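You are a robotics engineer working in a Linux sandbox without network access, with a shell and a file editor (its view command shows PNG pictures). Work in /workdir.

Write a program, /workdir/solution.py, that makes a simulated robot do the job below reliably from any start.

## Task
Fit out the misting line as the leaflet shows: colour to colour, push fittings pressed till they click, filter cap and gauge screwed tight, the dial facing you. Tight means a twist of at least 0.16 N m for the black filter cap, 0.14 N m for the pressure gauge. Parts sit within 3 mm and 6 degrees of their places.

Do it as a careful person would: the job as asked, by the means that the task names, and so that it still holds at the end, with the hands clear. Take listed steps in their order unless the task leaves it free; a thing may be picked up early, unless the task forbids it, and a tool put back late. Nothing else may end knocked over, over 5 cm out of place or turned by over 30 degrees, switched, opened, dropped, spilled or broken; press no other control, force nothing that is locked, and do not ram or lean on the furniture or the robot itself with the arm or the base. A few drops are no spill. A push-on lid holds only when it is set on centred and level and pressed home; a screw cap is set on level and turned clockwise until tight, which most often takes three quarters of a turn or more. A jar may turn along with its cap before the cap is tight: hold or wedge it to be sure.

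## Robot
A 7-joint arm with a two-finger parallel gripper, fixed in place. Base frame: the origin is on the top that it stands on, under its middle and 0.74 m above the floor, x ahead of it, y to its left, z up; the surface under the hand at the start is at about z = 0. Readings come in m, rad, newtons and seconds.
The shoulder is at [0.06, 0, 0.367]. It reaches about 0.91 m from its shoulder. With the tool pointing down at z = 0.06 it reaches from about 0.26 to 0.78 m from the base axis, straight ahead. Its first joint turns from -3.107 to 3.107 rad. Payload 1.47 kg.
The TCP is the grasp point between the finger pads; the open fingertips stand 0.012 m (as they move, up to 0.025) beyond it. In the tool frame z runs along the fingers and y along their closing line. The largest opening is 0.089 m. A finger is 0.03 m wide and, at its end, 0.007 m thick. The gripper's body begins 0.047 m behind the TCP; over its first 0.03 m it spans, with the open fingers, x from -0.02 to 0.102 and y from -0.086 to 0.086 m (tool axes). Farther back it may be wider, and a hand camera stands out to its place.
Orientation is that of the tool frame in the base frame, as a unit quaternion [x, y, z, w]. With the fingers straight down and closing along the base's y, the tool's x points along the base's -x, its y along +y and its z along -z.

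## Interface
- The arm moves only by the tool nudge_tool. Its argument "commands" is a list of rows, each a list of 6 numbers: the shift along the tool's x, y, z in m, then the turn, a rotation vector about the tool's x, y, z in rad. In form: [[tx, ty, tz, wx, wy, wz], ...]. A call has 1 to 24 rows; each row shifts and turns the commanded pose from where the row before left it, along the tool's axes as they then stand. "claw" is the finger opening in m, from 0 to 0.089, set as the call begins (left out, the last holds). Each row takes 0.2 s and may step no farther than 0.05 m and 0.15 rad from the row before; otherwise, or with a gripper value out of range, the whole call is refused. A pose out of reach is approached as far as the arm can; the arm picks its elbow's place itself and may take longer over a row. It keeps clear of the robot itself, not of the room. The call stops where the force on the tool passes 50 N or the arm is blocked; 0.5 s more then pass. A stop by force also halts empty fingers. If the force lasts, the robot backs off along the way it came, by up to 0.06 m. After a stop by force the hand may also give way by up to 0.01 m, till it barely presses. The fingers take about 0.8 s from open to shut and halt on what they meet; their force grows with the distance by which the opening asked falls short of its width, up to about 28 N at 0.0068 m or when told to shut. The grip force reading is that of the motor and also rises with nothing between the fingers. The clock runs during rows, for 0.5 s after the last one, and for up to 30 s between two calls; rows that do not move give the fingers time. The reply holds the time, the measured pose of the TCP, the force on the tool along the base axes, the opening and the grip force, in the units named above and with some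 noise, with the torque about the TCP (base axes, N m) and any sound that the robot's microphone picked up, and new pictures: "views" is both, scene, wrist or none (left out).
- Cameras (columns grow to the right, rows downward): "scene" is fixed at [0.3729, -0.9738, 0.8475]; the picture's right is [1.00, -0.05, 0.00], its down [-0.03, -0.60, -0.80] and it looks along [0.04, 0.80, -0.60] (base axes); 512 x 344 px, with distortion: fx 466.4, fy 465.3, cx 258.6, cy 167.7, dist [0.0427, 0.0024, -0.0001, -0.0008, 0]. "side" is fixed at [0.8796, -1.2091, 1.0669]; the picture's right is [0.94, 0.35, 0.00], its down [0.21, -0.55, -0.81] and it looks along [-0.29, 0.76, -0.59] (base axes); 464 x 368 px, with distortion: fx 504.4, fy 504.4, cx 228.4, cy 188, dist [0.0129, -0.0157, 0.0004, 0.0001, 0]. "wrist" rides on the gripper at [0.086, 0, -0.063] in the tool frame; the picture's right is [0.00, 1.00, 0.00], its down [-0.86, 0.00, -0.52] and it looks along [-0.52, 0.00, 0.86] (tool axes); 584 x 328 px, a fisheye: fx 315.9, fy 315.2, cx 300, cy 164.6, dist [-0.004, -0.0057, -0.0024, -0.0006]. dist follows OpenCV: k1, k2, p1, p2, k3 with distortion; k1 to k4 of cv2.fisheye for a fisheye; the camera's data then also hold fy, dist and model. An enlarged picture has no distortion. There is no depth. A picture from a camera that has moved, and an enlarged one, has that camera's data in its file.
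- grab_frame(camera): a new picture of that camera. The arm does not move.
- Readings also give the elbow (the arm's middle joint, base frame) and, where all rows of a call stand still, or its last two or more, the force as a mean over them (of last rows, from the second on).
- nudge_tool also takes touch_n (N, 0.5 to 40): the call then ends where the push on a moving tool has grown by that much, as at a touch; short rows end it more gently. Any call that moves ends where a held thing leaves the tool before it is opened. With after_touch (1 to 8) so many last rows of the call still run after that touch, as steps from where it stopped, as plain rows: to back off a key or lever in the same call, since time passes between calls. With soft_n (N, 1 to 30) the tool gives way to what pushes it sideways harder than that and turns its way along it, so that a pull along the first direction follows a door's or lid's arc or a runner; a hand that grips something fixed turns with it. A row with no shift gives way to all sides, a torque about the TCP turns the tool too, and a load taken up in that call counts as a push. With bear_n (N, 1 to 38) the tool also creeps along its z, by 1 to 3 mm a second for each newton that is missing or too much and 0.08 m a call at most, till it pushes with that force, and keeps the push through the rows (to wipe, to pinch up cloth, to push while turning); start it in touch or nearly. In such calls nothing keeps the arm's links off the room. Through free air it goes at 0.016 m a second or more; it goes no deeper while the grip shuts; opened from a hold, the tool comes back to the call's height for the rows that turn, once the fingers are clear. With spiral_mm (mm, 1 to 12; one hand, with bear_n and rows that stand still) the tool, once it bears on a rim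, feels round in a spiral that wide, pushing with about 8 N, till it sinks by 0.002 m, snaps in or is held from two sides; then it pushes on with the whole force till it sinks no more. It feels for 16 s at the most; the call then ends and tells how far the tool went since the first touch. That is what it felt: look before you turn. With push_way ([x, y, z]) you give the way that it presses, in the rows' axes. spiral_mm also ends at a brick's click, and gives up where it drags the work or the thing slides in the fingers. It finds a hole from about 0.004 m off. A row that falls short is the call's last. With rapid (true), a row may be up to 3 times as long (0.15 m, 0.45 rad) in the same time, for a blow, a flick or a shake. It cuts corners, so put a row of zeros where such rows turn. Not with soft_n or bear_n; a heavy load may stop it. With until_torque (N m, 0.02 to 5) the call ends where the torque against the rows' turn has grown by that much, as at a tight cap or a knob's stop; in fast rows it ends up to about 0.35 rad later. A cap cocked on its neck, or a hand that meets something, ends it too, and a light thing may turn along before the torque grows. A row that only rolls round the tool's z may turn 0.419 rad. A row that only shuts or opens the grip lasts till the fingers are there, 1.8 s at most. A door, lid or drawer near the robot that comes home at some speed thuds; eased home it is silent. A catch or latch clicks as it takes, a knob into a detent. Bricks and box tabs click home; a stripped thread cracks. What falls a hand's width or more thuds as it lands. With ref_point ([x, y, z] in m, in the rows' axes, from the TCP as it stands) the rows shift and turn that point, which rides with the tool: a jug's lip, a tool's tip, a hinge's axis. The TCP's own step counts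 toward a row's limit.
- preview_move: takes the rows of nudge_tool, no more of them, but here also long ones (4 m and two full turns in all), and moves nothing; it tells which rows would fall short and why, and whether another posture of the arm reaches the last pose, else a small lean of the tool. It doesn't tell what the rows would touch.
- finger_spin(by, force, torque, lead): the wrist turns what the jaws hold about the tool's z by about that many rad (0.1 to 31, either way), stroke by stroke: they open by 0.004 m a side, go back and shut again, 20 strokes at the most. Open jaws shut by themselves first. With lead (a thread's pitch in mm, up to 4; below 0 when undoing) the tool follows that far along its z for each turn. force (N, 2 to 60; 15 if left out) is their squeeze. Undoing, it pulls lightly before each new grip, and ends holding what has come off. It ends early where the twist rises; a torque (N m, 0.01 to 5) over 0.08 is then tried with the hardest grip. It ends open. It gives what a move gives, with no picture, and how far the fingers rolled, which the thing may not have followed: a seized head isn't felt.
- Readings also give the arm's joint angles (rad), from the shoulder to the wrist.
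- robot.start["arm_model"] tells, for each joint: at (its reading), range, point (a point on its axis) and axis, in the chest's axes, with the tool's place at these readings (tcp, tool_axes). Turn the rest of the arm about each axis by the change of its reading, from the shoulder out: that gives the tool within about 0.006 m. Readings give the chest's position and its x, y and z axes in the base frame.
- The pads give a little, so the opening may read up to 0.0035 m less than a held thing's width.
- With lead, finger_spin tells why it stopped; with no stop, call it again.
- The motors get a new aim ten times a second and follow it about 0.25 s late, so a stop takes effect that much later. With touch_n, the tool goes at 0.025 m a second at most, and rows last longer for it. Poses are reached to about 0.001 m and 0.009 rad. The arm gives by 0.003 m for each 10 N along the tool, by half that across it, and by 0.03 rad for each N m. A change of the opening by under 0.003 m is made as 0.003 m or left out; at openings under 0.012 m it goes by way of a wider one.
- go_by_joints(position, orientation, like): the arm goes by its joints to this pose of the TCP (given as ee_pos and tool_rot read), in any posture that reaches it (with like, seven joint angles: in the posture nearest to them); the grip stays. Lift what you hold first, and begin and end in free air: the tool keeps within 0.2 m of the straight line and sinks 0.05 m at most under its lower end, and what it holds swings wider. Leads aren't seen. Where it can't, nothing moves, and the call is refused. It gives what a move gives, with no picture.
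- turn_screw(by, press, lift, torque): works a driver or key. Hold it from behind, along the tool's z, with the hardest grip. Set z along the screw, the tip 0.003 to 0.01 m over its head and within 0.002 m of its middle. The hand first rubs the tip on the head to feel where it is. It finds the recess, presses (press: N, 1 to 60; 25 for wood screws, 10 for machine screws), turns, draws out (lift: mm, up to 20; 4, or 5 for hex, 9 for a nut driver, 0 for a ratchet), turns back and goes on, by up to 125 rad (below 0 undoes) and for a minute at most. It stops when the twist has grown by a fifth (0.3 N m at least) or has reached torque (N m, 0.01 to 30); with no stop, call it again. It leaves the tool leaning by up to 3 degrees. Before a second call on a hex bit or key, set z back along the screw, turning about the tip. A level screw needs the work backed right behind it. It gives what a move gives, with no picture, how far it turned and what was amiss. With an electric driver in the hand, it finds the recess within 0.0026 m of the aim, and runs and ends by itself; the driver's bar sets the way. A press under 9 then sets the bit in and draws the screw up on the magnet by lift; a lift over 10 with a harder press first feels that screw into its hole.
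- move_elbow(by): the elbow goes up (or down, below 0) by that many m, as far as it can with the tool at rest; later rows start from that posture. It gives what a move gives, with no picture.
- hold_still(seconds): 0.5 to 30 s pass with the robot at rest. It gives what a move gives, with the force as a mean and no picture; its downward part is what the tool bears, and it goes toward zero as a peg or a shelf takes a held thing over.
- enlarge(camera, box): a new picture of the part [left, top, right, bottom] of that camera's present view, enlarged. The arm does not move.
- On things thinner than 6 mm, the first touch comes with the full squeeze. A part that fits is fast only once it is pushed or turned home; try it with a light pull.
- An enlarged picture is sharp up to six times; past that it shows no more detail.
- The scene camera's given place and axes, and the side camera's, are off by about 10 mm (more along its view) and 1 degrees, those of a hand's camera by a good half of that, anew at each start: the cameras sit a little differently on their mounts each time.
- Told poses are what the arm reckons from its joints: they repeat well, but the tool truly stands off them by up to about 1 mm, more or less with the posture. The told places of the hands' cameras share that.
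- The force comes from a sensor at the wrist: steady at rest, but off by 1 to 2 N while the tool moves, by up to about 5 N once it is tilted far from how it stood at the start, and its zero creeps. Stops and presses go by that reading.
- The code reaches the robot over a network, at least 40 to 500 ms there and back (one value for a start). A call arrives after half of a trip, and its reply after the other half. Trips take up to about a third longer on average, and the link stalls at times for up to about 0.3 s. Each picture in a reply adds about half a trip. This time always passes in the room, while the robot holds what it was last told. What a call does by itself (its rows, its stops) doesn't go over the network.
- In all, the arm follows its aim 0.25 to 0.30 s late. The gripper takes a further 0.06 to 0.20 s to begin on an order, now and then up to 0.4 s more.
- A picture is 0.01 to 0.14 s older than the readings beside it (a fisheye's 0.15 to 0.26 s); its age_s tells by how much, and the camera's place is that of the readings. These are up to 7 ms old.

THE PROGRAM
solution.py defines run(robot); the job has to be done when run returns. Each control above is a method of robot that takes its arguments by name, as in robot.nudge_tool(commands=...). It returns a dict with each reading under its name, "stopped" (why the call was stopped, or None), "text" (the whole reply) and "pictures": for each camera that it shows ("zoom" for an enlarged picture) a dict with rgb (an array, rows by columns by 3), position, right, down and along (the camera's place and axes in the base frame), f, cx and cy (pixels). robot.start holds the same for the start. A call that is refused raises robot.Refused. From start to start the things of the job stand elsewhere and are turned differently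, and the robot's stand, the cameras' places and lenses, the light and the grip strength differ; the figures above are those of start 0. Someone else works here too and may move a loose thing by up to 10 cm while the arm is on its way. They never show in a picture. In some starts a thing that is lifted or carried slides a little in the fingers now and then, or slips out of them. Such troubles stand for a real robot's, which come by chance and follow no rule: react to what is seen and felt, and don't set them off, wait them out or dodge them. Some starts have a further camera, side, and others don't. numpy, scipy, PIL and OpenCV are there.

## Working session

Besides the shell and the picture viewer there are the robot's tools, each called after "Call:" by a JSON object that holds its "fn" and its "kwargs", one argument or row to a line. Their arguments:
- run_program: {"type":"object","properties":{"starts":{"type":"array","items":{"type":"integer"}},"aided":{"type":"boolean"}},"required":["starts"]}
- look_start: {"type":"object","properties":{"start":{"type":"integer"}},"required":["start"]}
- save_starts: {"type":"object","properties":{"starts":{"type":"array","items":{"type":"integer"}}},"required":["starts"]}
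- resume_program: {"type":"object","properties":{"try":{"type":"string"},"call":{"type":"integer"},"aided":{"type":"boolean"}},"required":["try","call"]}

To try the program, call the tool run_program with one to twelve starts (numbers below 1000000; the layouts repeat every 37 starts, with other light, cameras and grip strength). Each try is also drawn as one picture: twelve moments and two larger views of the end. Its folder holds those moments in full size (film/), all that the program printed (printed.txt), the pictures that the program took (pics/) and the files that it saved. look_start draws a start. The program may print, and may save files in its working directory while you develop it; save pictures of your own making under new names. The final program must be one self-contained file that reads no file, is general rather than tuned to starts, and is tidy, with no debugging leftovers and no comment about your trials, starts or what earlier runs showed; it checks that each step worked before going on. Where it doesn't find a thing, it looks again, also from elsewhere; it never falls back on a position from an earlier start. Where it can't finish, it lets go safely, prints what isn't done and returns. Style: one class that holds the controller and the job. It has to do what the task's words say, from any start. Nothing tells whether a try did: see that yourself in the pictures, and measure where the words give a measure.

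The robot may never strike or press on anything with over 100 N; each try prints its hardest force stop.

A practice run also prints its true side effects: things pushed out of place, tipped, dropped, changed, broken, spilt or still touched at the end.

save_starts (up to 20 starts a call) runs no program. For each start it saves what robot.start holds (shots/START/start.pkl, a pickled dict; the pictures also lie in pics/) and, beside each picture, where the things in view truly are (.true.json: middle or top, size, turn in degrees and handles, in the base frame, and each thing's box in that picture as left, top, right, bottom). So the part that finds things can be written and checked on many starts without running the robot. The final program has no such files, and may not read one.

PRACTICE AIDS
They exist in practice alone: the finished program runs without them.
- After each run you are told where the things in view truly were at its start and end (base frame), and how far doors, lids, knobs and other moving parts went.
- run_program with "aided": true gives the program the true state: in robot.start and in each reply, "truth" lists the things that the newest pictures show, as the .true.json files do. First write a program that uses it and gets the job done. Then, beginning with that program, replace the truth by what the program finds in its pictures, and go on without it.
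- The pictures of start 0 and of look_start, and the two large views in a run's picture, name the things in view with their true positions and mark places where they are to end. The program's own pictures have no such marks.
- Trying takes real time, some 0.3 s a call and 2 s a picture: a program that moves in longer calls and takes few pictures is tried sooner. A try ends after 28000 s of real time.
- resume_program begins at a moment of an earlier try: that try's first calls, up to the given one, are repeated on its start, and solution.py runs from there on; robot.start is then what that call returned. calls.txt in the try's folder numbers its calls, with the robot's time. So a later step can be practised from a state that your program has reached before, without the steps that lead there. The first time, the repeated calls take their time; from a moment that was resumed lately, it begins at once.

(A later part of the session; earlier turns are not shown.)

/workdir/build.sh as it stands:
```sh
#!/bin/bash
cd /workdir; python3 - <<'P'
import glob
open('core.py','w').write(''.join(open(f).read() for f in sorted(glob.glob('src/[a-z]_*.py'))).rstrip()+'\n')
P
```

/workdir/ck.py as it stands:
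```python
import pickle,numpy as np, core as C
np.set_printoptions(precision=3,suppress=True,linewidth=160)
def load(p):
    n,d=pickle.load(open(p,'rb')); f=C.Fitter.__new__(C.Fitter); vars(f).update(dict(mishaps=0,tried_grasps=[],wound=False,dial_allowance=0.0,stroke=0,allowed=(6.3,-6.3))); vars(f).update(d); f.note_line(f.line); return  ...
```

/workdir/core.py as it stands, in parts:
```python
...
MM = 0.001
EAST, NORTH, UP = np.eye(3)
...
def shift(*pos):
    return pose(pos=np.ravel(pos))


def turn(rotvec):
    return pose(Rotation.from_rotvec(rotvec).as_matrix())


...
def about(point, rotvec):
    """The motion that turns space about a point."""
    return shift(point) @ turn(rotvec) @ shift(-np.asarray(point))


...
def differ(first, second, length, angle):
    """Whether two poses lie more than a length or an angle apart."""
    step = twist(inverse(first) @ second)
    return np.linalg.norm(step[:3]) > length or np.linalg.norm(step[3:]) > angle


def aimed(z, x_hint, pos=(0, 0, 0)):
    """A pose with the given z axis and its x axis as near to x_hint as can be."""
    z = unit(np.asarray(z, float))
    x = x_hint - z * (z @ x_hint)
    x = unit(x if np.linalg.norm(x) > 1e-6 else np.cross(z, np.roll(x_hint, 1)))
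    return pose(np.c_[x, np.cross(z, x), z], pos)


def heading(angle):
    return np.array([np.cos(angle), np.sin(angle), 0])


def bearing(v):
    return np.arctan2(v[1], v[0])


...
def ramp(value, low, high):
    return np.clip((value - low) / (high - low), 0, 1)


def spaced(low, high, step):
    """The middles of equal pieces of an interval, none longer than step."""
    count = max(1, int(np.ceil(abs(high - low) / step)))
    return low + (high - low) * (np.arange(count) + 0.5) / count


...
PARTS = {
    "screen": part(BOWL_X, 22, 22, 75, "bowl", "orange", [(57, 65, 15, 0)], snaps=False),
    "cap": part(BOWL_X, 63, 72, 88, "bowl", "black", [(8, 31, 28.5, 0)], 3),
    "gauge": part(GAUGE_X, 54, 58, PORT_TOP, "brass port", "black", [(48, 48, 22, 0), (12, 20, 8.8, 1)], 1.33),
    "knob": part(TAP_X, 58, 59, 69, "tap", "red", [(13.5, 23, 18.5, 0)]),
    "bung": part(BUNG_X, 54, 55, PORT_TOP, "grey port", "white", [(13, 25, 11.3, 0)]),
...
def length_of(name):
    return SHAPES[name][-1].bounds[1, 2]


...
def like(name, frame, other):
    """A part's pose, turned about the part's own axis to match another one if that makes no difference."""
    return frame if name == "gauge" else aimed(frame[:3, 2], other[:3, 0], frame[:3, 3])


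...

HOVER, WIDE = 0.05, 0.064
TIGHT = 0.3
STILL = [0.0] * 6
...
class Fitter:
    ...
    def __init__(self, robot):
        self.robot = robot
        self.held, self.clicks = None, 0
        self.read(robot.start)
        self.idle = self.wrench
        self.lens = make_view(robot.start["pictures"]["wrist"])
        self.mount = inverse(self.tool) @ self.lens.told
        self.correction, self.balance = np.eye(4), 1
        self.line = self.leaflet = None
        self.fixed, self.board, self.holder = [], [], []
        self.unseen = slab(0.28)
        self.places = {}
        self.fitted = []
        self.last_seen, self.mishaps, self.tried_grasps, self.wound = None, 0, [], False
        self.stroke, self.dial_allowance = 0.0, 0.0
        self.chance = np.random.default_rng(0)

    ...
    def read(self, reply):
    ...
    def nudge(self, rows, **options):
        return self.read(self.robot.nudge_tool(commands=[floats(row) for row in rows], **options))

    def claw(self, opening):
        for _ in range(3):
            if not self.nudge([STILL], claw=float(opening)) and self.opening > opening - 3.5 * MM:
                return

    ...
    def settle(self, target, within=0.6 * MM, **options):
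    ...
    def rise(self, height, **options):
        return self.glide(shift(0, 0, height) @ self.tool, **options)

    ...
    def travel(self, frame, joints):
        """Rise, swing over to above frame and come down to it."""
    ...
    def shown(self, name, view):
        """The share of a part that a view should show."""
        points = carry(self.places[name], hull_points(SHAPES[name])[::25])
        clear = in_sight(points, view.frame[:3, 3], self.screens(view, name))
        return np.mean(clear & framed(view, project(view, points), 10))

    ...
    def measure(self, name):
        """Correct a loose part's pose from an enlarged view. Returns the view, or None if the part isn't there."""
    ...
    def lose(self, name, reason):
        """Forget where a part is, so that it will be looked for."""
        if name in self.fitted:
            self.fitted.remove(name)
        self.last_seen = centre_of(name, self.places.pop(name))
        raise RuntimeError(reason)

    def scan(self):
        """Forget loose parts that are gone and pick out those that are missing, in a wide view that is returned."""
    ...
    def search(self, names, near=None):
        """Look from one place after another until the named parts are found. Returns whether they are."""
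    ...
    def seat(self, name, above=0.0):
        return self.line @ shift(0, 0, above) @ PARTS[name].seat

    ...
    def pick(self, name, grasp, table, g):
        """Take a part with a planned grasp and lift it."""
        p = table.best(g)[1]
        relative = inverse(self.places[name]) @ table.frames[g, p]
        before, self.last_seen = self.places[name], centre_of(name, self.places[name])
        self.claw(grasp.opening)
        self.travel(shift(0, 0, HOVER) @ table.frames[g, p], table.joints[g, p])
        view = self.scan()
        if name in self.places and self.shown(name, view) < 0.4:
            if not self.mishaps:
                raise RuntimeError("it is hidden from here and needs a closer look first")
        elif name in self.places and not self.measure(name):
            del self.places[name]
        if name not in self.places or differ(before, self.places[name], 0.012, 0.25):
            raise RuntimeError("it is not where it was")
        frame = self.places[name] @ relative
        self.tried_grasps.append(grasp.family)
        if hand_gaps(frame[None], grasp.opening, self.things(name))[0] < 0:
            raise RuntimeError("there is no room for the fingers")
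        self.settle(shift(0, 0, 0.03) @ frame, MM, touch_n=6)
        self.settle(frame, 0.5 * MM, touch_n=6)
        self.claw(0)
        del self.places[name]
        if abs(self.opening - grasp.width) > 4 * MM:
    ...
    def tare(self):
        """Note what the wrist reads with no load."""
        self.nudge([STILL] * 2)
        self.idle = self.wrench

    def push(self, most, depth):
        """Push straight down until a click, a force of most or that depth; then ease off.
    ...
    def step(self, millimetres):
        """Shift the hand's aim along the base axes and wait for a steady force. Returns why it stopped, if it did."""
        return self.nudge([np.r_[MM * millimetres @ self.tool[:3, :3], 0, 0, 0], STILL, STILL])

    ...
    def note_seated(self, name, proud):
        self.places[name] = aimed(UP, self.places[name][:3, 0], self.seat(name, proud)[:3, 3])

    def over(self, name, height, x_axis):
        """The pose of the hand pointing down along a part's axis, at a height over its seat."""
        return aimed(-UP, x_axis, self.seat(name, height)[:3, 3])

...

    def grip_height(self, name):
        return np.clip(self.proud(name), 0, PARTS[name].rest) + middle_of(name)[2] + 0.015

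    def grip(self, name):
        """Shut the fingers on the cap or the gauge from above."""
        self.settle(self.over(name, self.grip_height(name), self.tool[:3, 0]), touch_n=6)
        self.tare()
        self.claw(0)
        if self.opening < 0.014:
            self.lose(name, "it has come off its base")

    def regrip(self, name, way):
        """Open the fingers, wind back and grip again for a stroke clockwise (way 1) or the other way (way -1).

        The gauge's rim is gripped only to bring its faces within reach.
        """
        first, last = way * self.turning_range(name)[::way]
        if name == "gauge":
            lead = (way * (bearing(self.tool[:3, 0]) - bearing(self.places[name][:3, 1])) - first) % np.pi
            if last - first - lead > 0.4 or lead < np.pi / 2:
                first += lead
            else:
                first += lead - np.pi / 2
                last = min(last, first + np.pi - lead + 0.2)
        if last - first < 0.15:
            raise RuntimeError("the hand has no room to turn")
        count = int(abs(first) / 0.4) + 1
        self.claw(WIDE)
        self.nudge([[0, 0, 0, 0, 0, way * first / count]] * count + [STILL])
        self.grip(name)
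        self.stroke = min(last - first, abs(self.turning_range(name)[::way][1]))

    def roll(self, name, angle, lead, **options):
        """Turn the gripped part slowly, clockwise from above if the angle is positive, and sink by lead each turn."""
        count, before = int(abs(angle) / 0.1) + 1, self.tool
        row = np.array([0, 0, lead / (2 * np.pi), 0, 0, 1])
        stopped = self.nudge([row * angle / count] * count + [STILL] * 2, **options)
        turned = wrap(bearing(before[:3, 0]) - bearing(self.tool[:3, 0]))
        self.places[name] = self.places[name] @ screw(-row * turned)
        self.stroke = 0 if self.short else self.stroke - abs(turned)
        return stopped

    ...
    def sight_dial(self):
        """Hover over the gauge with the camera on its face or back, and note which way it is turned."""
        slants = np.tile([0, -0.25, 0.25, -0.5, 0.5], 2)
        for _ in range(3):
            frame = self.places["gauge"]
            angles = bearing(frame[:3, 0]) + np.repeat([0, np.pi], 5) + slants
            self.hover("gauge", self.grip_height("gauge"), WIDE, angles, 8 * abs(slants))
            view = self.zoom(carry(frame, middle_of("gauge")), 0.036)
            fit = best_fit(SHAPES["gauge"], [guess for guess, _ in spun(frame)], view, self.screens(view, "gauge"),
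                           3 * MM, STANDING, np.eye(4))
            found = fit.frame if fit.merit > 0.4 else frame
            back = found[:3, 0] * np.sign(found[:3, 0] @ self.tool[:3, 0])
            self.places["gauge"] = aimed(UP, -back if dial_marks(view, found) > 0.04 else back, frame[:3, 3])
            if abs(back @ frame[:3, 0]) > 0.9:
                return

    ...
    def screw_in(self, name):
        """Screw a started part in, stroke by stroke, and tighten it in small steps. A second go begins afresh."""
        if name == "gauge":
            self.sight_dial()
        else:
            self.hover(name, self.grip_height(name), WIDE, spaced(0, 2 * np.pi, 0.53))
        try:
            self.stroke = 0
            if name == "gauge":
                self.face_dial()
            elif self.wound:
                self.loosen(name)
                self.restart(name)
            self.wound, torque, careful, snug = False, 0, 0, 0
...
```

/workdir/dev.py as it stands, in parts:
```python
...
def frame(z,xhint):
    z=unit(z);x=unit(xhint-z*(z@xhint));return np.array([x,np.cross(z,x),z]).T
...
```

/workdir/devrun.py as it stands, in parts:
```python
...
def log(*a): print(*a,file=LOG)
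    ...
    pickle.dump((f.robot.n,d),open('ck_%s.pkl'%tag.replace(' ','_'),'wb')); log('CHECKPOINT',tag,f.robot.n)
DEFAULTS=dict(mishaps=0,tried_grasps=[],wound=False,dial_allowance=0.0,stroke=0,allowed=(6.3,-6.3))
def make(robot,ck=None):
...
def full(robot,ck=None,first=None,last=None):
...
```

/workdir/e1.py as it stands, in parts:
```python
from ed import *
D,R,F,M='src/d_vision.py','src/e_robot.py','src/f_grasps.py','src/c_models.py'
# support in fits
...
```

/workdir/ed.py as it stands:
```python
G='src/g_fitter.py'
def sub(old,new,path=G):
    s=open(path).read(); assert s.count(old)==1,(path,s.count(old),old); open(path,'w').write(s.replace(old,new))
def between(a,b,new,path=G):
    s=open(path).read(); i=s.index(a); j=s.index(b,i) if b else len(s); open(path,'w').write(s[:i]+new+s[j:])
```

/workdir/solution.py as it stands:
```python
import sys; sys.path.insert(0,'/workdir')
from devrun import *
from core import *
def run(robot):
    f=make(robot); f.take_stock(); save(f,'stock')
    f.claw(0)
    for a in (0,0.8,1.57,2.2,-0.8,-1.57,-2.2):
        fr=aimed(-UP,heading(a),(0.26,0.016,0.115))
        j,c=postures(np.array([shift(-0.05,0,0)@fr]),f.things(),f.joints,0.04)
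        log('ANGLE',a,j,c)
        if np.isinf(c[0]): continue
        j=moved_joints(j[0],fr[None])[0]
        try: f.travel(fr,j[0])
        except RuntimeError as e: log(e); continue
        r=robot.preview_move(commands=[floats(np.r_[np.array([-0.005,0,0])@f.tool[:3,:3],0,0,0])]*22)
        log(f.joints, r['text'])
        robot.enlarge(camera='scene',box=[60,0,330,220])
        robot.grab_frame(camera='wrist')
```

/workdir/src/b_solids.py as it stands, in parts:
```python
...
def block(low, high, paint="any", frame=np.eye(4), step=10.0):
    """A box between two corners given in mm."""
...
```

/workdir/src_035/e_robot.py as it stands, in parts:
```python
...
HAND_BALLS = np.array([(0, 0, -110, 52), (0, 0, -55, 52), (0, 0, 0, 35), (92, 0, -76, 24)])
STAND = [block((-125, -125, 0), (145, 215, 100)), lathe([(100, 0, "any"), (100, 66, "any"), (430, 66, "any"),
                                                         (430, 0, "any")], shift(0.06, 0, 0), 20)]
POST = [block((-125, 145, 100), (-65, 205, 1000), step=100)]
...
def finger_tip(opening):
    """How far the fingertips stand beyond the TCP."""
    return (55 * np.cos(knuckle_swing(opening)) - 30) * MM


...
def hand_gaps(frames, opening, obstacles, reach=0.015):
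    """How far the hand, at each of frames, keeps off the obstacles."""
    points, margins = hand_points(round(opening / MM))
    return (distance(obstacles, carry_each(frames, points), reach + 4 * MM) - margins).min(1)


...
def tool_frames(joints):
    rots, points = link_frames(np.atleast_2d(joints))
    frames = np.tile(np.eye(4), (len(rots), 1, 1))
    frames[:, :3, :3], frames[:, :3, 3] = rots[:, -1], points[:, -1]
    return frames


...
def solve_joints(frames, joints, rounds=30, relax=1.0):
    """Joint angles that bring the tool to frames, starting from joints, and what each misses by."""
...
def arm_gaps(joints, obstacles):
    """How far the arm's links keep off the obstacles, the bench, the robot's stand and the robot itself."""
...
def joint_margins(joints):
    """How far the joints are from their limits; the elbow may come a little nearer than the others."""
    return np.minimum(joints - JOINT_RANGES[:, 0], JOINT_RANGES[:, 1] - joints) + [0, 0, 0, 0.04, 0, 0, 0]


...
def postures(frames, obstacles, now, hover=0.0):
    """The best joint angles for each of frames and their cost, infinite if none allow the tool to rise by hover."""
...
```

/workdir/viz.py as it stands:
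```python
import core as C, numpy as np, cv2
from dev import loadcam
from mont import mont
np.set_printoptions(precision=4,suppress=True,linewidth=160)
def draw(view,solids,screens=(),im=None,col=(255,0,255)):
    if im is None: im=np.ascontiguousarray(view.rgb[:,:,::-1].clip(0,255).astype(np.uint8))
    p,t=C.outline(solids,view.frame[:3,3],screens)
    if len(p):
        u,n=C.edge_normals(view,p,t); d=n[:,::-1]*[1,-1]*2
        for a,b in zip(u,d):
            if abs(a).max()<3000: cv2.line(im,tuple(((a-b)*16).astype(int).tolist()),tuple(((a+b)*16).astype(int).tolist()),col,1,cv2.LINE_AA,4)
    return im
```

View /workdir/v/m.png

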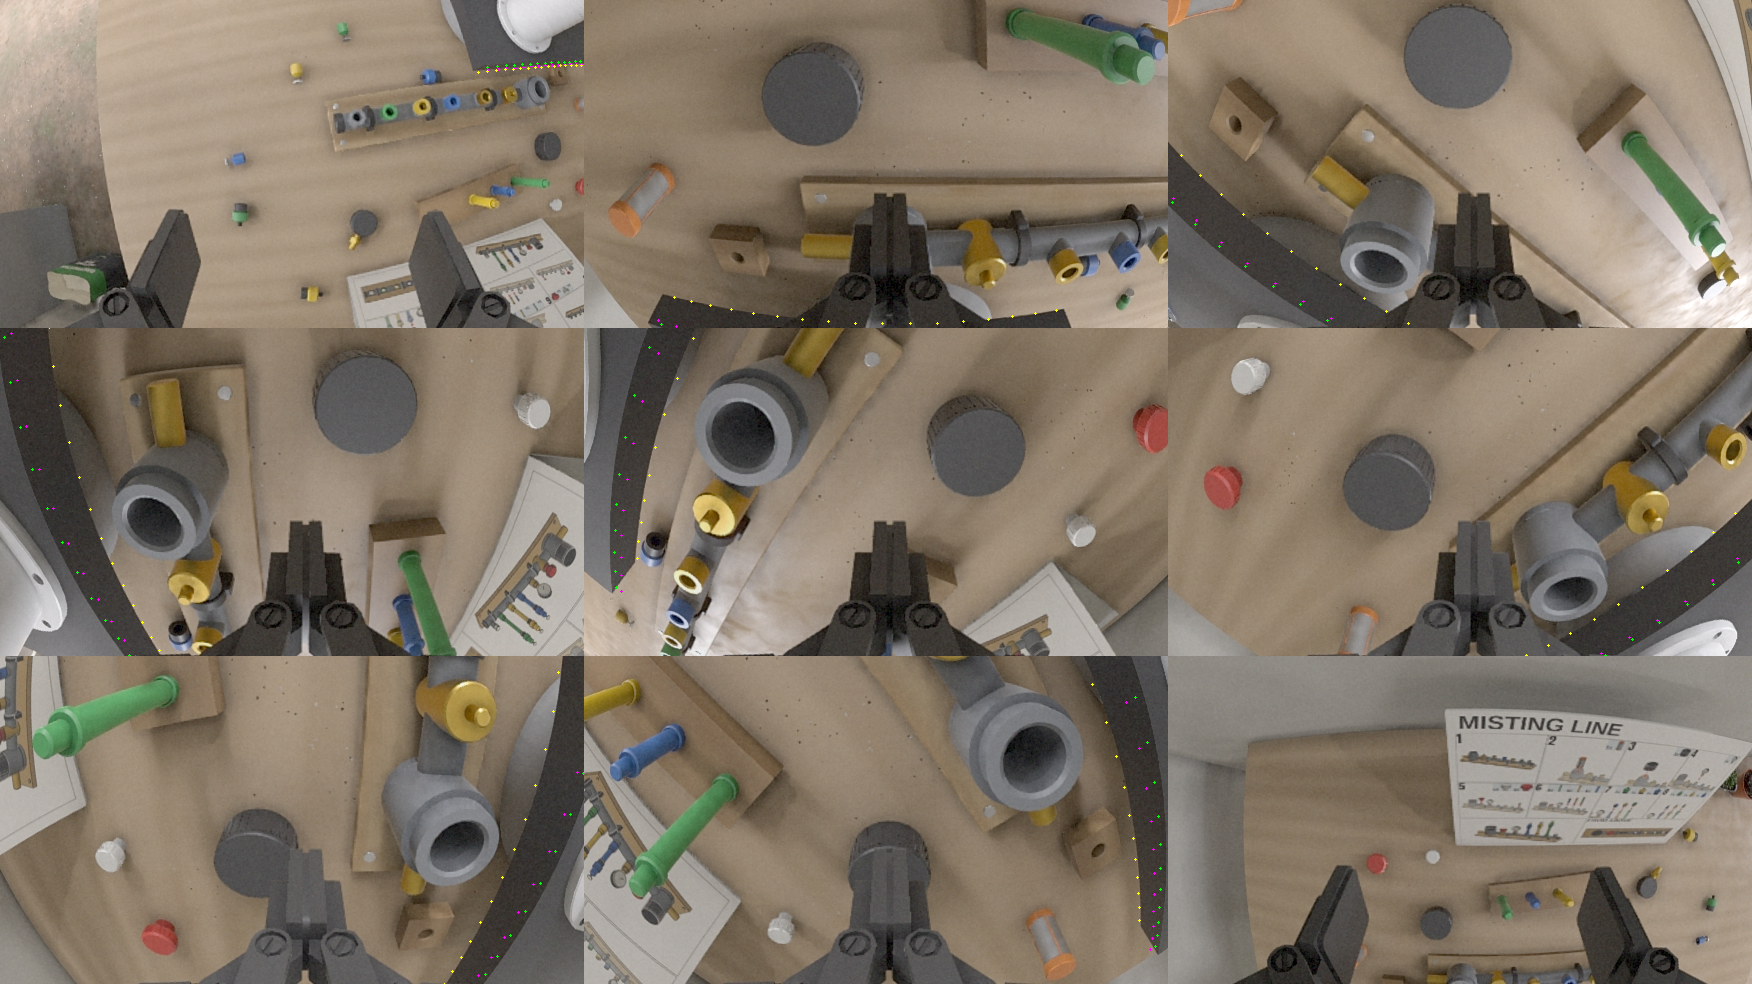

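```bash
cd /workdir && python3 - <<'P'
from ed import *
sub("STAND = [block((-125, -125, 0), (145, 215, 100))","STAND = [block((-125, -125, 0), (142, 215, 100))",'src/e_robot.py')
sub("""HOVER, WIDE = 0.05, 0.064
""","""HOVER = 0.05
WIDE = {"cap": 0.064, "gauge": 0.058}
""")
sub("self.stroke, self.dial_allowance = 0.0, 0.0","self.lean, self.stroke, self.dial_allowance = 0.0, 0.0, 0.0")
between("    def over(self, name","    def grip_height",'''    def over(self, name, height, x_axis, lean):
        """The pose of the hand on a part's axis, at a height over its seat.

        A hand that leans towards its camera is raised by as much as the corners of its fingertips dip.
        """
        dip = 13 * MM * np.sin(lean) + finger_tip(0) * (np.cos(lean) - 1)
        return aimed(-UP, x_axis, self.seat(name, height + dip)[:3, 3]) @ turn(-lean * NORTH)

    def turning_ranges(self, name, joints):
        """For each row of joint angles, how far the open hand turns freely round a part: back and clockwise.

        The arm shares a turn out among its joints, so the posture is followed step by step.
        """
        things, rows = self.things(name, PARTS[name].base), np.repeat(joints, 2, 0)
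        frames, steps, rooms = tool_frames(rows), np.tile([-0.15, 0.15], len(joints)), []
        for _ in range(40):
            rooms.append(np.min([hand_gaps(frames, WIDE[name], things + STAND[:1], 2 * MM),
                                 hand_gaps(frames, WIDE[name], STAND[1:] + POST, 0.03) - 0.02,
                                 arm_gaps(rows, things) - 0.01, 0.1 * (joint_margins(rows).min(1) - 0.12)], axis=0))
            frames = np.array([about(frame[:3, 3], -step * UP) @ frame for frame, step in zip(frames, steps)])
            rows = solve_joints(frames, rows, 2, 0)[0]
        free = np.logical_and.accumulate((np.array(rooms[1:]) > 0) | (np.diff(rooms, axis=0) > 0))
        return (steps * free.sum(0)).reshape(-1, 2)

    def turning_range(self, name):
        """The same from where the hand is, and well within what the robot says that its joints allow."""
        back, on = self.turning_ranges(name, self.joints[None])[0]
        return np.array([min(max(back, self.allowed[1] + 0.3), 0), max(min(on, self.allowed[0] - 0.3), 0)])

    def hover(self, name, height, opening, angles, costs=0):
        """Bring the hand over a part on its base, turned to the best of angles; an open hand needs room to turn.

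        Close by the robot's own column the hand leans away from it.
        """
        leans = np.repeat([0, 0.45 * (name != "gauge")], len(angles))
        frames = np.array([self.over(name, height, heading(angle), lean)
                           for angle, lean in zip(np.tile(angles, 2), leans)])
        things = self.things(name, PARTS[name].base)
        joints, cost = postures(frames, things, self.joints, 0.04)
        gaps = hand_gaps(frames, opening, things + STAND, 0.03)
        cost += np.where(gaps > 0, 3 * ramp(gaps, 0.03, 0) + np.resize(costs, len(leans)) + 6 * leans, np.inf)
        if np.isinf(cost.min()):
            raise RuntimeError("the hand can't get over it")
        if opening:
            usable, ranges = np.isfinite(cost), self.turning_ranges(name, joints[np.isfinite(cost)])
            cost[usable] += 4 * ramp(np.ptp(ranges, axis=1), 4, 1) ** 2 + 2 * ramp(abs(ranges).min(1), 0.4, 0)
        best = cost.argmin()
        self.lean = leans[best]
        self.travel(shift(0, 0, 0.04) @ frames[best], joints[best])
        self.claw(opening)
        self.settle(frames[best], touch_n=6)

    def press(self, name, most):
        """Press on a part with the shut fingertips, and note how high it stands then."""
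        home, gap = length_of(name) + finger_tip(0), max(self.proud(name), 0) + 4 * MM
        self.hover(name, home + gap, 0, spaced(0, 2 * np.pi, 0.4))
        self.tare()
        proud = self.push(most, gap + 6 * MM) - self.over(name, home, EAST, self.lean)[2, 3]
        self.note_seated(name, proud)
        self.rise(0.02)
        if proud < -4 * MM:
            self.lose(name, "it has come off its base")

''')
P
./build.sh; cat > t33.py <<'P'
import sys,glob; from ck import *; from core import *
for p in sys.argv[1:]:
    f=load(p); f.lean=0
    for name in PARTS:
        f.places[name]=f.seat(name)@turn(np.pi/2*UP); f.fitted.append(name)
        out=[]
        def tr(fr,j): out.append((fr,j))
        f.travel=tr; f.claw=lambda *a:0; f.settle=lambda *a,**k:0
        for op in [0]+([WIDE[name]] if name in WIDE else []):
            try:
                f.hover(name,f.grip_height(name) if op else length_of(name)+finger_tip(0)+0.004,op,spaced(0,2*np.pi,0.53 if op else .4))
                fr,j=out[-1]; fr=shift(0,0,-.04)@fr
                print(name,op,'lean',f.lean,'yaw %.2f'%bearing(fr[:3,0]),j,hand_gaps(fr[None],op,STAND[1:],.05),f.turning_ranges(name,j[None]) if op else '')
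            except RuntimeError as e: print(name,op,e)
        if name=='blue riser':break
P
python3 t33.py runs/037_start28/ck_stock.pkl runs/035_start5/ck_screen.pkl runs/032_start17/ck_screen.pkl
```

```text
screen 0 lean 0.45 yaw 0.59 [ 0.742 -0.374 -0.544  3.07  -0.427  0.887  0.036] [0.025] 
cap 0 lean 0.45 yaw 0.20 [ 0.622 -0.405 -0.583  3.053 -0.314  0.918  0.184] [0.03] 
cap 0.064 lean 0.45 yaw 0.26 [ 0.684 -0.205 -0.593  3.058 -0.263  0.723  0.103] [0.029] [[-0.3   0.45]]
gauge 0 lean 0.0 yaw -2.95 [ 0.518 -0.356 -1.02   2.834  2.566 -0.576 -0.171] [0.034] 
gauge 0.058 lean 0.0 yaw -2.88 [ 0.879 -0.238 -1.388  2.85   2.516 -0.406 -0.18 ] [0.035] [[-3.45  0.3 ]]
knob 0 lean 0.0 yaw -2.16 [ 0.986 -0.264 -1.047  2.986  2.46  -0.366 -0.379] [0.004] 
bung 0 lean 0.0 yaw 2.55 [-1.134  0.141 -0.087  2.646  0.035  0.355  2.478] [0.05] 
blue riser 0 lean 0.0 yaw 2.16 [ 0.686 -0.34  -1.436  2.664  2.531 -0.615  0.759] [0.034] 
screen 0 lean 0.0 yaw 1.77 [ 1.795 -0.222 -1.477  2.822  2.55  -0.404  2.247] [0.045] 
cap 0 lean 0.0 yaw -2.55 [ 1.683 -0.245 -1.361  2.822  2.549 -0.439  0.286] [0.011] 
cap 0.064 lean 0.0 yaw -1.83 [ 2.016 -0.394 -1.591  2.929  2.025 -0.441  0.189] [0.033] [[-3.3  0.6]]
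gauge 0 lean 0.0 yaw 2.95 [ 1.03  -0.371 -1.368  2.708  2.483 -0.618  0.436] [0.034] 
gauge 0.058 lean 0.0 yaw 1.31 [ 1.339 -0.364 -1.665  2.745  2.321 -0.505  2.253] [0.05] [[-5.7   1.05]]
knob 0 lean 0.0 yaw 1.37 [ 1.552 -0.264 -1.576  2.822  2.429 -0.411  2.413] [0.05] 
bung 0 lean 0.0 yaw 2.95 [-0.995  0.186 -0.095  2.575  0.047  0.382  2.206] [0.05] 
blue riser 0 lean 0.0 yaw -2.95 [-0.597 -0.425 -0.266  3.01  -0.208  0.553  2.283] [0.05] 
screen 0 lean 0.0 yaw 2.95 [ 2.656 -0.34  -1.565  2.804  2.327 -0.476  2.043] [0.05] 
cap 0 lean 0.0 yaw 2.55 [ 2.593 -0.287 -1.533  2.777  2.464 -0.468  2.273] [0.05] 
cap 0.064 lean 0.0 yaw -0.26 [ 2.749 -0.688 -1.634  2.913  1.782 -0.705 -0.487] [0.05] [[-1.2   0.75]]
gauge 0 lean 0.0 yaw 1.77 [ 1.981 -0.354 -1.542  2.634  2.501 -0.618  2.361] [0.05] 
gauge 0.058 lean 0.0 yaw 2.36 [ 2.21  -0.449 -1.736  2.693  2.223 -0.569  2.077] [0.05] [[-5.4  1.2]]
knob 0 lean 0.0 yaw -2.16 [ 2.422 -0.365 -1.662  2.785  2.265 -0.481  0.589] [0.034] 
bung 0 lean 0.0 yaw -2.55 [-0.232  0.227 -0.047  2.516  0.027  0.399  2.251] [0.05] 
blue riser 0 lean 0.0 yaw -2.16 [ 0.016 -0.328 -0.01   2.951 -0.006  0.519  2.172] [0.05] 
```

```bash
cd /workdir && python3 - <<'P'
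from ck import *; from core import *
f=load('runs/037_start28/ck_stock.pkl')
for n in('screen','cap'): f.places[n]=f.seat(n); f.fitted.append(n)
name='cap'; things=f.things(name,'bowl')
for lean in (0.2,0.3,0.45,0.6,0.75,0.9):
    A=np.arange(-1,1.01,0.2)
    fr=np.array([f.over(name,f.grip_height(name),heading(a),lean) for a in A])
    j,c=postures(fr,things,f.joints,0.04)
    print(lean,'cost',c.round(1)); print(' plate',(hand_gaps(fr,.064,STAND[:1],.03)*1000).round(),'things',(hand_gaps(fr,.064,things,.03)*1000).round()); print(' col',(hand_gaps(fr,.064,STAND[1:],.05)*1000).round(),'arm',(arm_gaps(j,things)*1000).round()); print(' elbow',j[:,3].round(2)); print(' ',j[5], f.turning_ranges(name,j[3:8]).tolist())
P
```

```text
0.2 cost [3.7 3.6 3.6 3.7 3.7 3.8 4.  4.1 4.3 4.6 inf]
 plate [-3. -1.  3.  8. 14. 21. 14.  8.  3. -1. -3.] things [17. 17. 17. 17. 17. 17. 17. 17. 17. 17. 17.]
 col [-5.  5.  7.  4.  5.  7.  8.  5.  4.  6.  7.] arm [23. 25. 27. 29. 29. 29. 27. 25. 20. 15. -4.]
 elbow [2.99 2.98 2.97 2.96 2.95 2.95 2.96 2.97 2.98 3.   3.15]
  [ 1.989 -0.902 -1.64   2.952  1.907 -0.883 -1.554] [[-0.6, 0.3], [-0.3, 0.0], [-0.15, 0.0], [-0.0, 0.0], [-0.0, 0.3]]
0.3 cost [3.4 3.5 3.6 3.6 3.7 3.7 3.8 3.9 3.9 4.  4.4]
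 plate [-3. -2.  2.  7. 13. 20. 13.  7.  2. -2. -3.] things [17. 17. 17. 17. 17. 17. 17. 17. 17. 17. 17.]
 col [-2.  9. 13. 12. 13. 16. 16. 14. 12. 12. 11.] arm [37. 37. 37. 37. 37. 37. 37. 37. 37. 37. 28.]
 elbow [2.94 2.91 2.89 2.88 2.87 2.87 2.87 2.88 2.9  2.92 2.95]
  [ 2.001 -1.122 -1.712  2.868  1.903 -1.087 -1.602] [[-0.6, 0.3], [-0.3, 0.0], [-0.15, 0.0], [-0.0, 0.0], [-0.0, 0.3]]
0.45 cost [3.7 3.8 3.6 3.4 2.8 2.5 2.3 2.3 2.6 3.4 3.7]
 plate [-4. -3.  0.  5. 11. 18. 11.  5.  0. -3. -4.] things [17. 17. 17. 16. 16. 16. 17. 17. 17. 17. 17.]
 col [ 3. 14. 20. 25. 26. 29. 30. 27. 25. 21. 16.] arm [37. 37. 32. 37. 22. 33. 36. 37. 32. 35. 25.]
 elbow [2.84 2.81 2.8  2.77 3.07 3.06 3.06 3.06 3.07 2.78 2.8 ]
  [ 0.56  -0.203 -0.561  3.061 -0.143  0.71   0.163] [[-0.8999999999999999, 0.15], [-0.6, 0.0], [-0.44999999999999996, 0.15], [-0.3, 0.3], [-0.15, 0.44999999999999996]]
0.6 cost [2.8 2.2 1.9 1.9 1.8 1.8 1.8 1.8 1.9 1.9 2. ]
 plate [-5. -4. -1.  4.  9. 16.  9.  4. -1. -4. -5.] things [17. 17. 17. 17. 15. 15. 15. 17. 17. 17. 17.]
 col [ 7. 15. 18. 22. 29. 35. 37. 30. 24. 19. 15.] arm [20. 33. 37. 37. 37. 37. 37. 37. 37. 37. 37.]
 elbow [3.05 3.02 2.98 2.96 2.94 2.93 2.93 2.94 2.95 2.98 3.01]
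  [ 0.069 -0.016  0.001  2.934  0.053  0.824  0.021] [[-0.8999999999999999, 0.0], [-0.75, 0.15], [-0.44999999999999996, 0.44999999999999996], [-0.3, 0.6], [-0.15, 0.75]]
0.75 cost [1.8 1.7 1.6 1.5 1.4 1.4 1.4 1.4 1.5 1.6 1.7]
 plate [-5. -4. -1.  3.  8. 15.  8.  3. -1. -4. -5.] things [17. 17. 17. 17. 16. 15. 15. 16. 17. 17. 17.]
 col [12. 13. 16. 21. 27. 34. 36. 29. 22. 17. 14.] arm [37. 37. 37. 37. 37. 37. 37. 37. 37. 37. 37.]
 elbow [2.94 2.9  2.86 2.84 2.82 2.81 2.81 2.81 2.83 2.85 2.89]
  [0.06  0.139 0.001 2.807 0.051 0.946 0.015] [[-0.8999999999999999, 0.0], [-0.6, 0.15], [-0.44999999999999996, 0.3], [-0.3, 0.6], [-0.0, 0.75]]
0.9 cost [1.5 1.3 1.2 1.1 1.1 1.1 1.1 1.1 1.2 1.2 1.3]
 plate [-6. -4. -2.  3.  8. 15.  8.  3. -2. -4. -6.] things [17. 17. 17. 16. 15. 14. 14. 15. 17. 17. 17.]
 col [12. 12. 15. 20. 26. 33. 35. 28. 21. 16. 13.] arm [37. 37. 37. 37. 37. 37. 37. 37. 37. 37. 37.]
 elbow [2.82 2.78 2.74 2.71 2.69 2.68 2.68 2.69 2.71 2.73 2.77]
  [0.053 0.29  0.001 2.68  0.048 1.071 0.011] [[-0.8999999999999999, 0.0], [-0.6, 0.15], [-0.44999999999999996, 0.3], [-0.3, 0.44999999999999996], [-0.0, 0.75]]
```

```bash
cd /workdir && python3 - <<'P'
from ed import *
sub('0.45 * (name != "gauge")','0.6 * (name != "gauge")')
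sub('+ 6 * leans','+ 4 * leans')
sub("self.settle(self.over(name, self.grip_height(name), self.tool[:3, 0]), touch_n=6)","self.settle(self.over(name, self.grip_height(name), self.tool[:3, 0], self.lean), touch_n=6)")
sub("""        count = int(abs(first) / 0.4) + 1
        self.claw(WIDE)
        self.nudge([[0, 0, 0, 0, 0, way * first / count]] * count + [STILL])
""","""        self.claw(WIDE[name])
        self.nudge(self.turn_rows(way * first, 0.14 if self.lean else 0.4) + [STILL])
""")
sub('''        count, before = int(abs(angle) / 0.1) + 1, self.tool
        row = np.array([0, 0, lead / (2 * np.pi), 0, 0, 1])
        stopped = self.nudge([row * angle / count] * count + [STILL] * 2, **options)
''','''        before = self.tool
        stopped = self.nudge(self.turn_rows(angle, 0.1, lead) + [STILL] * 2, **options)
''')
sub('''    def regrip(self''','''    def turn_rows(self, angle, pace, lead=0.0):
        """Rows that turn the hand clockwise from above by an angle, by pace each, and sink by lead each turn."""
        count, down = int(abs(angle) / pace) + 1, turn(self.lean * NORTH)[:3, 2]
        return [np.r_[down * lead / (2 * np.pi), down] * angle / count] * count

    def regrip(self''')
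sub('''        """Turn the gripped part slowly, clockwise from above if the angle is positive, and sink by lead each turn."""''','''        """Turn the gripped part slowly along its thread. Returns why the turn was stopped, if it was."""''')
sub('self.grip_height("gauge"), WIDE, angles','self.grip_height("gauge"), WIDE["gauge"], angles')
sub('self.grip_height(name), WIDE, spaced','self.grip_height(name), WIDE[name], spaced')
sub("""            self.claw(WIDE)
""","""            self.claw(WIDE[name])
""")
# pick
between("        view = self.scan()\n        if name in self.places and self.shown","        frame = self.places[name] @ relative",'''        view = self.scan()
        if not (name in self.places and self.shown(name, view) > 0.4 and self.measure(name)):
            self.places[name], doubted, self.doubted = before, self.doubted, before
            if doubted is None or differ(doubted, like(name, before, doubted), 4 * MM, 0.15):
                raise RuntimeError("it can't be made out from here and needs a look from elsewhere")
        if differ(before, self.places[name], 0.012, 0.25):
            raise RuntimeError("it is not where it was")
''')
sub('''        """Take a part with a planned grasp and lift it."""''','''        """Take a part with a planned grasp and lift it.

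        A part that can't be made out from over the grasp is taken only once other views have confirmed its place.
        """''')
s=open(G).read()
s=s.replace("self.last_seen, self.mishaps, self.tried_grasps, self.wound = None, 0, [], False","self.last_seen, self.doubted, self.mishaps, self.tried_grasps, self.wound = None, None, 0, [], False")
open(G,'w').write(s)
sub("DEFAULTS=dict(","DEFAULTS=dict(lean=0.0,doubted=None,",'devrun.py')
P
./build.sh; grep -n "WIDE" core.py; python3 t33.py runs/037_start28/ck_stock.pkl runs/035_start5/ck_screen.pkl runs/032_start17/ck_screen.pkl runs/032_start35/ck_screen.pkl runs/032_start9/ck_screen.pkl | grep -v -E "^(bung|blue)"
```

```text
1113:WIDE = {"cap": 0.064, "gauge": 0.058}
1817:            rooms.append(np.min([hand_gaps(frames, WIDE[name], things + STAND[:1], 2 * MM),
1818:                                 hand_gaps(frames, WIDE[name], STAND[1:] + POST, 0.03) - 0.02,
1895:        self.claw(WIDE[name])
1919:            self.hover("gauge", self.grip_height("gauge"), WIDE["gauge"], angles, 8 * abs(slants))
1969:            self.hover(name, self.grip_height(name), WIDE[name], spaced(0, 2 * np.pi, 0.53))
1993:            self.claw(WIDE[name])
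screen 0 lean 0.6 yaw 0.98 [ 0.52  -0.201 -0.002  3.013 -0.327  0.906 -0.185] [0.029] 
cap 0 lean 0.6 yaw 0.20 [ 0.159 -0.165 -0.001  2.937 -0.026  0.97  -0.016] [0.031] 
cap 0.064 lean 0.6 yaw 0.26 [ 0.187 -0.017 -0.001  2.934 -0.058  0.824 -0.023] [0.035] [[-0.15  0.75]]
gauge 0 lean 0.0 yaw -2.95 [ 0.518 -0.356 -1.02   2.834  2.566 -0.576 -0.171] [0.034] 
gauge 0.058 lean 0.0 yaw -2.88 [ 0.879 -0.238 -1.388  2.85   2.516 -0.406 -0.18 ] [0.035] [[-3.45  0.3 ]]
knob 0 lean 0.6 yaw 0.59 [ 0.042 -0.167 -0.006  3.008 -0.4    0.869 -0.204] [0.031] 
screen 0 lean 0.0 yaw 1.77 [ 1.795 -0.222 -1.477  2.822  2.55  -0.404  2.247] [0.045] 
cap 0 lean 0.0 yaw -2.55 [ 1.683 -0.245 -1.361  2.822  2.549 -0.439  0.286] [0.011] 
cap 0.064 lean 0.0 yaw -1.83 [ 2.016 -0.394 -1.591  2.929  2.025 -0.441  0.189] [0.033] [[-3.3  0.6]]
gauge 0 lean 0.0 yaw 2.95 [ 1.03  -0.371 -1.368  2.708  2.483 -0.618  0.436] [0.034] 
gauge 0.058 lean 0.0 yaw 1.31 [ 1.339 -0.364 -1.665  2.745  2.321 -0.505  2.253] [0.05] [[-5.7   1.05]]
knob 0 lean 0.0 yaw 1.37 [ 1.552 -0.264 -1.576  2.822  2.429 -0.411  2.413] [0.05] 
screen 0 lean 0.0 yaw 2.95 [ 2.656 -0.34  -1.565  2.804  2.327 -0.476  2.043] [0.05] 
cap 0 lean 0.0 yaw 2.55 [ 2.593 -0.287 -1.533  2.777  2.464 -0.468  2.273] [0.05] 
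cap 0.064 lean 0.0 yaw -0.26 [ 2.749 -0.688 -1.634  2.913  1.782 -0.705 -0.487] [0.05] [[-1.2   0.75]]
gauge 0 lean 0.0 yaw 1.77 [ 1.981 -0.354 -1.542  2.634  2.501 -0.618  2.361] [0.05] 
gauge 0.058 lean 0.0 yaw 2.36 [ 2.21  -0.449 -1.736  2.693  2.223 -0.569  2.077] [0.05] [[-5.4  1.2]]
knob 0 lean 0.0 yaw -2.16 [ 2.422 -0.365 -1.662  2.785  2.265 -0.481  0.589] [0.034] 
screen 0 lean 0.0 yaw 1.77 [ 1.548 -0.243 -1.508  2.822  2.497 -0.411  2.019] [0.046] 
cap 0 lean 0.0 yaw 1.77 [ 1.435 -0.214 -1.427  2.803  2.605 -0.423  1.882] [0.046] 
cap 0.064 lean 0.0 yaw -1.83 [ 1.733 -0.443 -1.602  2.934  1.956 -0.48  -0.039] [0.03] [[-3.   0.9]]
gauge 0 lean 0.0 yaw -2.55 [-0.431 -0.471 -0.447  3.039 -0.374  0.565  2.038] [0.05] 
gauge 0.058 lean 0.0 yaw -2.36 [-0.409 -0.257 -0.472  3.05  -0.353  0.341  1.823] [0.05] [[-5.25  1.2 ]]
knob 0 lean 0.0 yaw -2.95 [ 1.407 -0.375 -1.658  2.787  2.248 -0.487  0.38 ] [0.05] 
screen 0 lean 0.0 yaw -0.98 [ 1.031 -0.208 -0.016  3.032 -0.01   0.317  2.008] [0.05] 
cap 0 lean 0.0 yaw -0.98 [ 1.365 -0.265 -0.447  3.024 -0.315  0.374  2.208] [0.05] 
cap 0.064 lean 0.0 yaw -0.26 [ 1.012 -0.072  0.008  3.026  0.003  0.188  1.279] [0.05] [[-1.35  0.75]]
gauge 0 lean 0.0 yaw -1.37 [ 0.495 -0.386 -0.003  3.008 -0.002  0.519  1.868] [0.05] 
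gauge 0.058 lean 0.0 yaw -1.31 [ 0.507 -0.197 -0.018  3.018 -0.011  0.321  1.809] [0.05] [[-5.1  1.2]]
knob 0 lean 0.0 yaw 0.59 [ 1.167 -0.219 -0.54   3.042 -0.377  0.308  0.409] [0.05] 
```

```bash
cd /workdir && cat > dev_solution.py <<'P'
import sys; sys.path.insert(0,'/workdir')
from devrun import *
def run(robot): full(robot)
P
cp dev_solution.py solution.py; python3 - <<'P'
import glob,re
for p in sorted(glob.glob('runs/*/log.txt')):
    L=open(p).read().split('\n'); cur=''
    for i,l in enumerate(L):
        if l.startswith('> fit '): cur=l[6:]
        if l.startswith('! ') and 'slipped' in l and L[i-1].startswith('  #'):
            prev=[x for x in L[max(0,i-12):i] if x.startswith('  #') and ' t' in x[:9]][-2:]
            print(p[5:-8],cur,[ (x.split()[2],re.search(r'\} (\[.*?\])',x).group(1)) for x in prev])
P
```

```text
026_start4 yellow nozzle [('go_by', '[ 519.6 -409.7  177.1]'), ('nudge', '[ 519.3 -408.9   76.5]')]
026_start9 blue nozzle [('go_by', '[523.6  63.  267.6]'), ('go_by', '[450.9  86.6 351. ]')]
026_start9 yellow nozzle [('go_by', '[ 447.7 -227.2  180.9]'), ('nudge', '[ 447.6 -226.8   81.4]')]
028_start7 knob [('nudge', '[388.  274.9  34.9]'), ('nudge', '[388.1 275.2  65.2]')]
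029_start31 green valve [('nudge', '[656.7 373.5  60.6]'), ('nudge', '[656.8 373.3 141.8]')]
029_start31 blue nozzle [('go_by', '[500.8 157.1 236.4]'), ('go_by', '[496.  125.1 183.5]')]
031_start19 green valve [('nudge', '[ 686.6 -113.7   60.1]'), ('nudge', '[ 687.7 -113.7  180.3]')]
032_start10 blue nozzle [('go_by', '[362.8 -20.5 292.6]'), ('go_by', '[332.3  51.4 267.8]')]
035_start4 yellow nozzle [('go_by', '[ 722.2 -297.1  187.6]'), ('go_by', '[ 764.7 -211.2  209.6]')]
```

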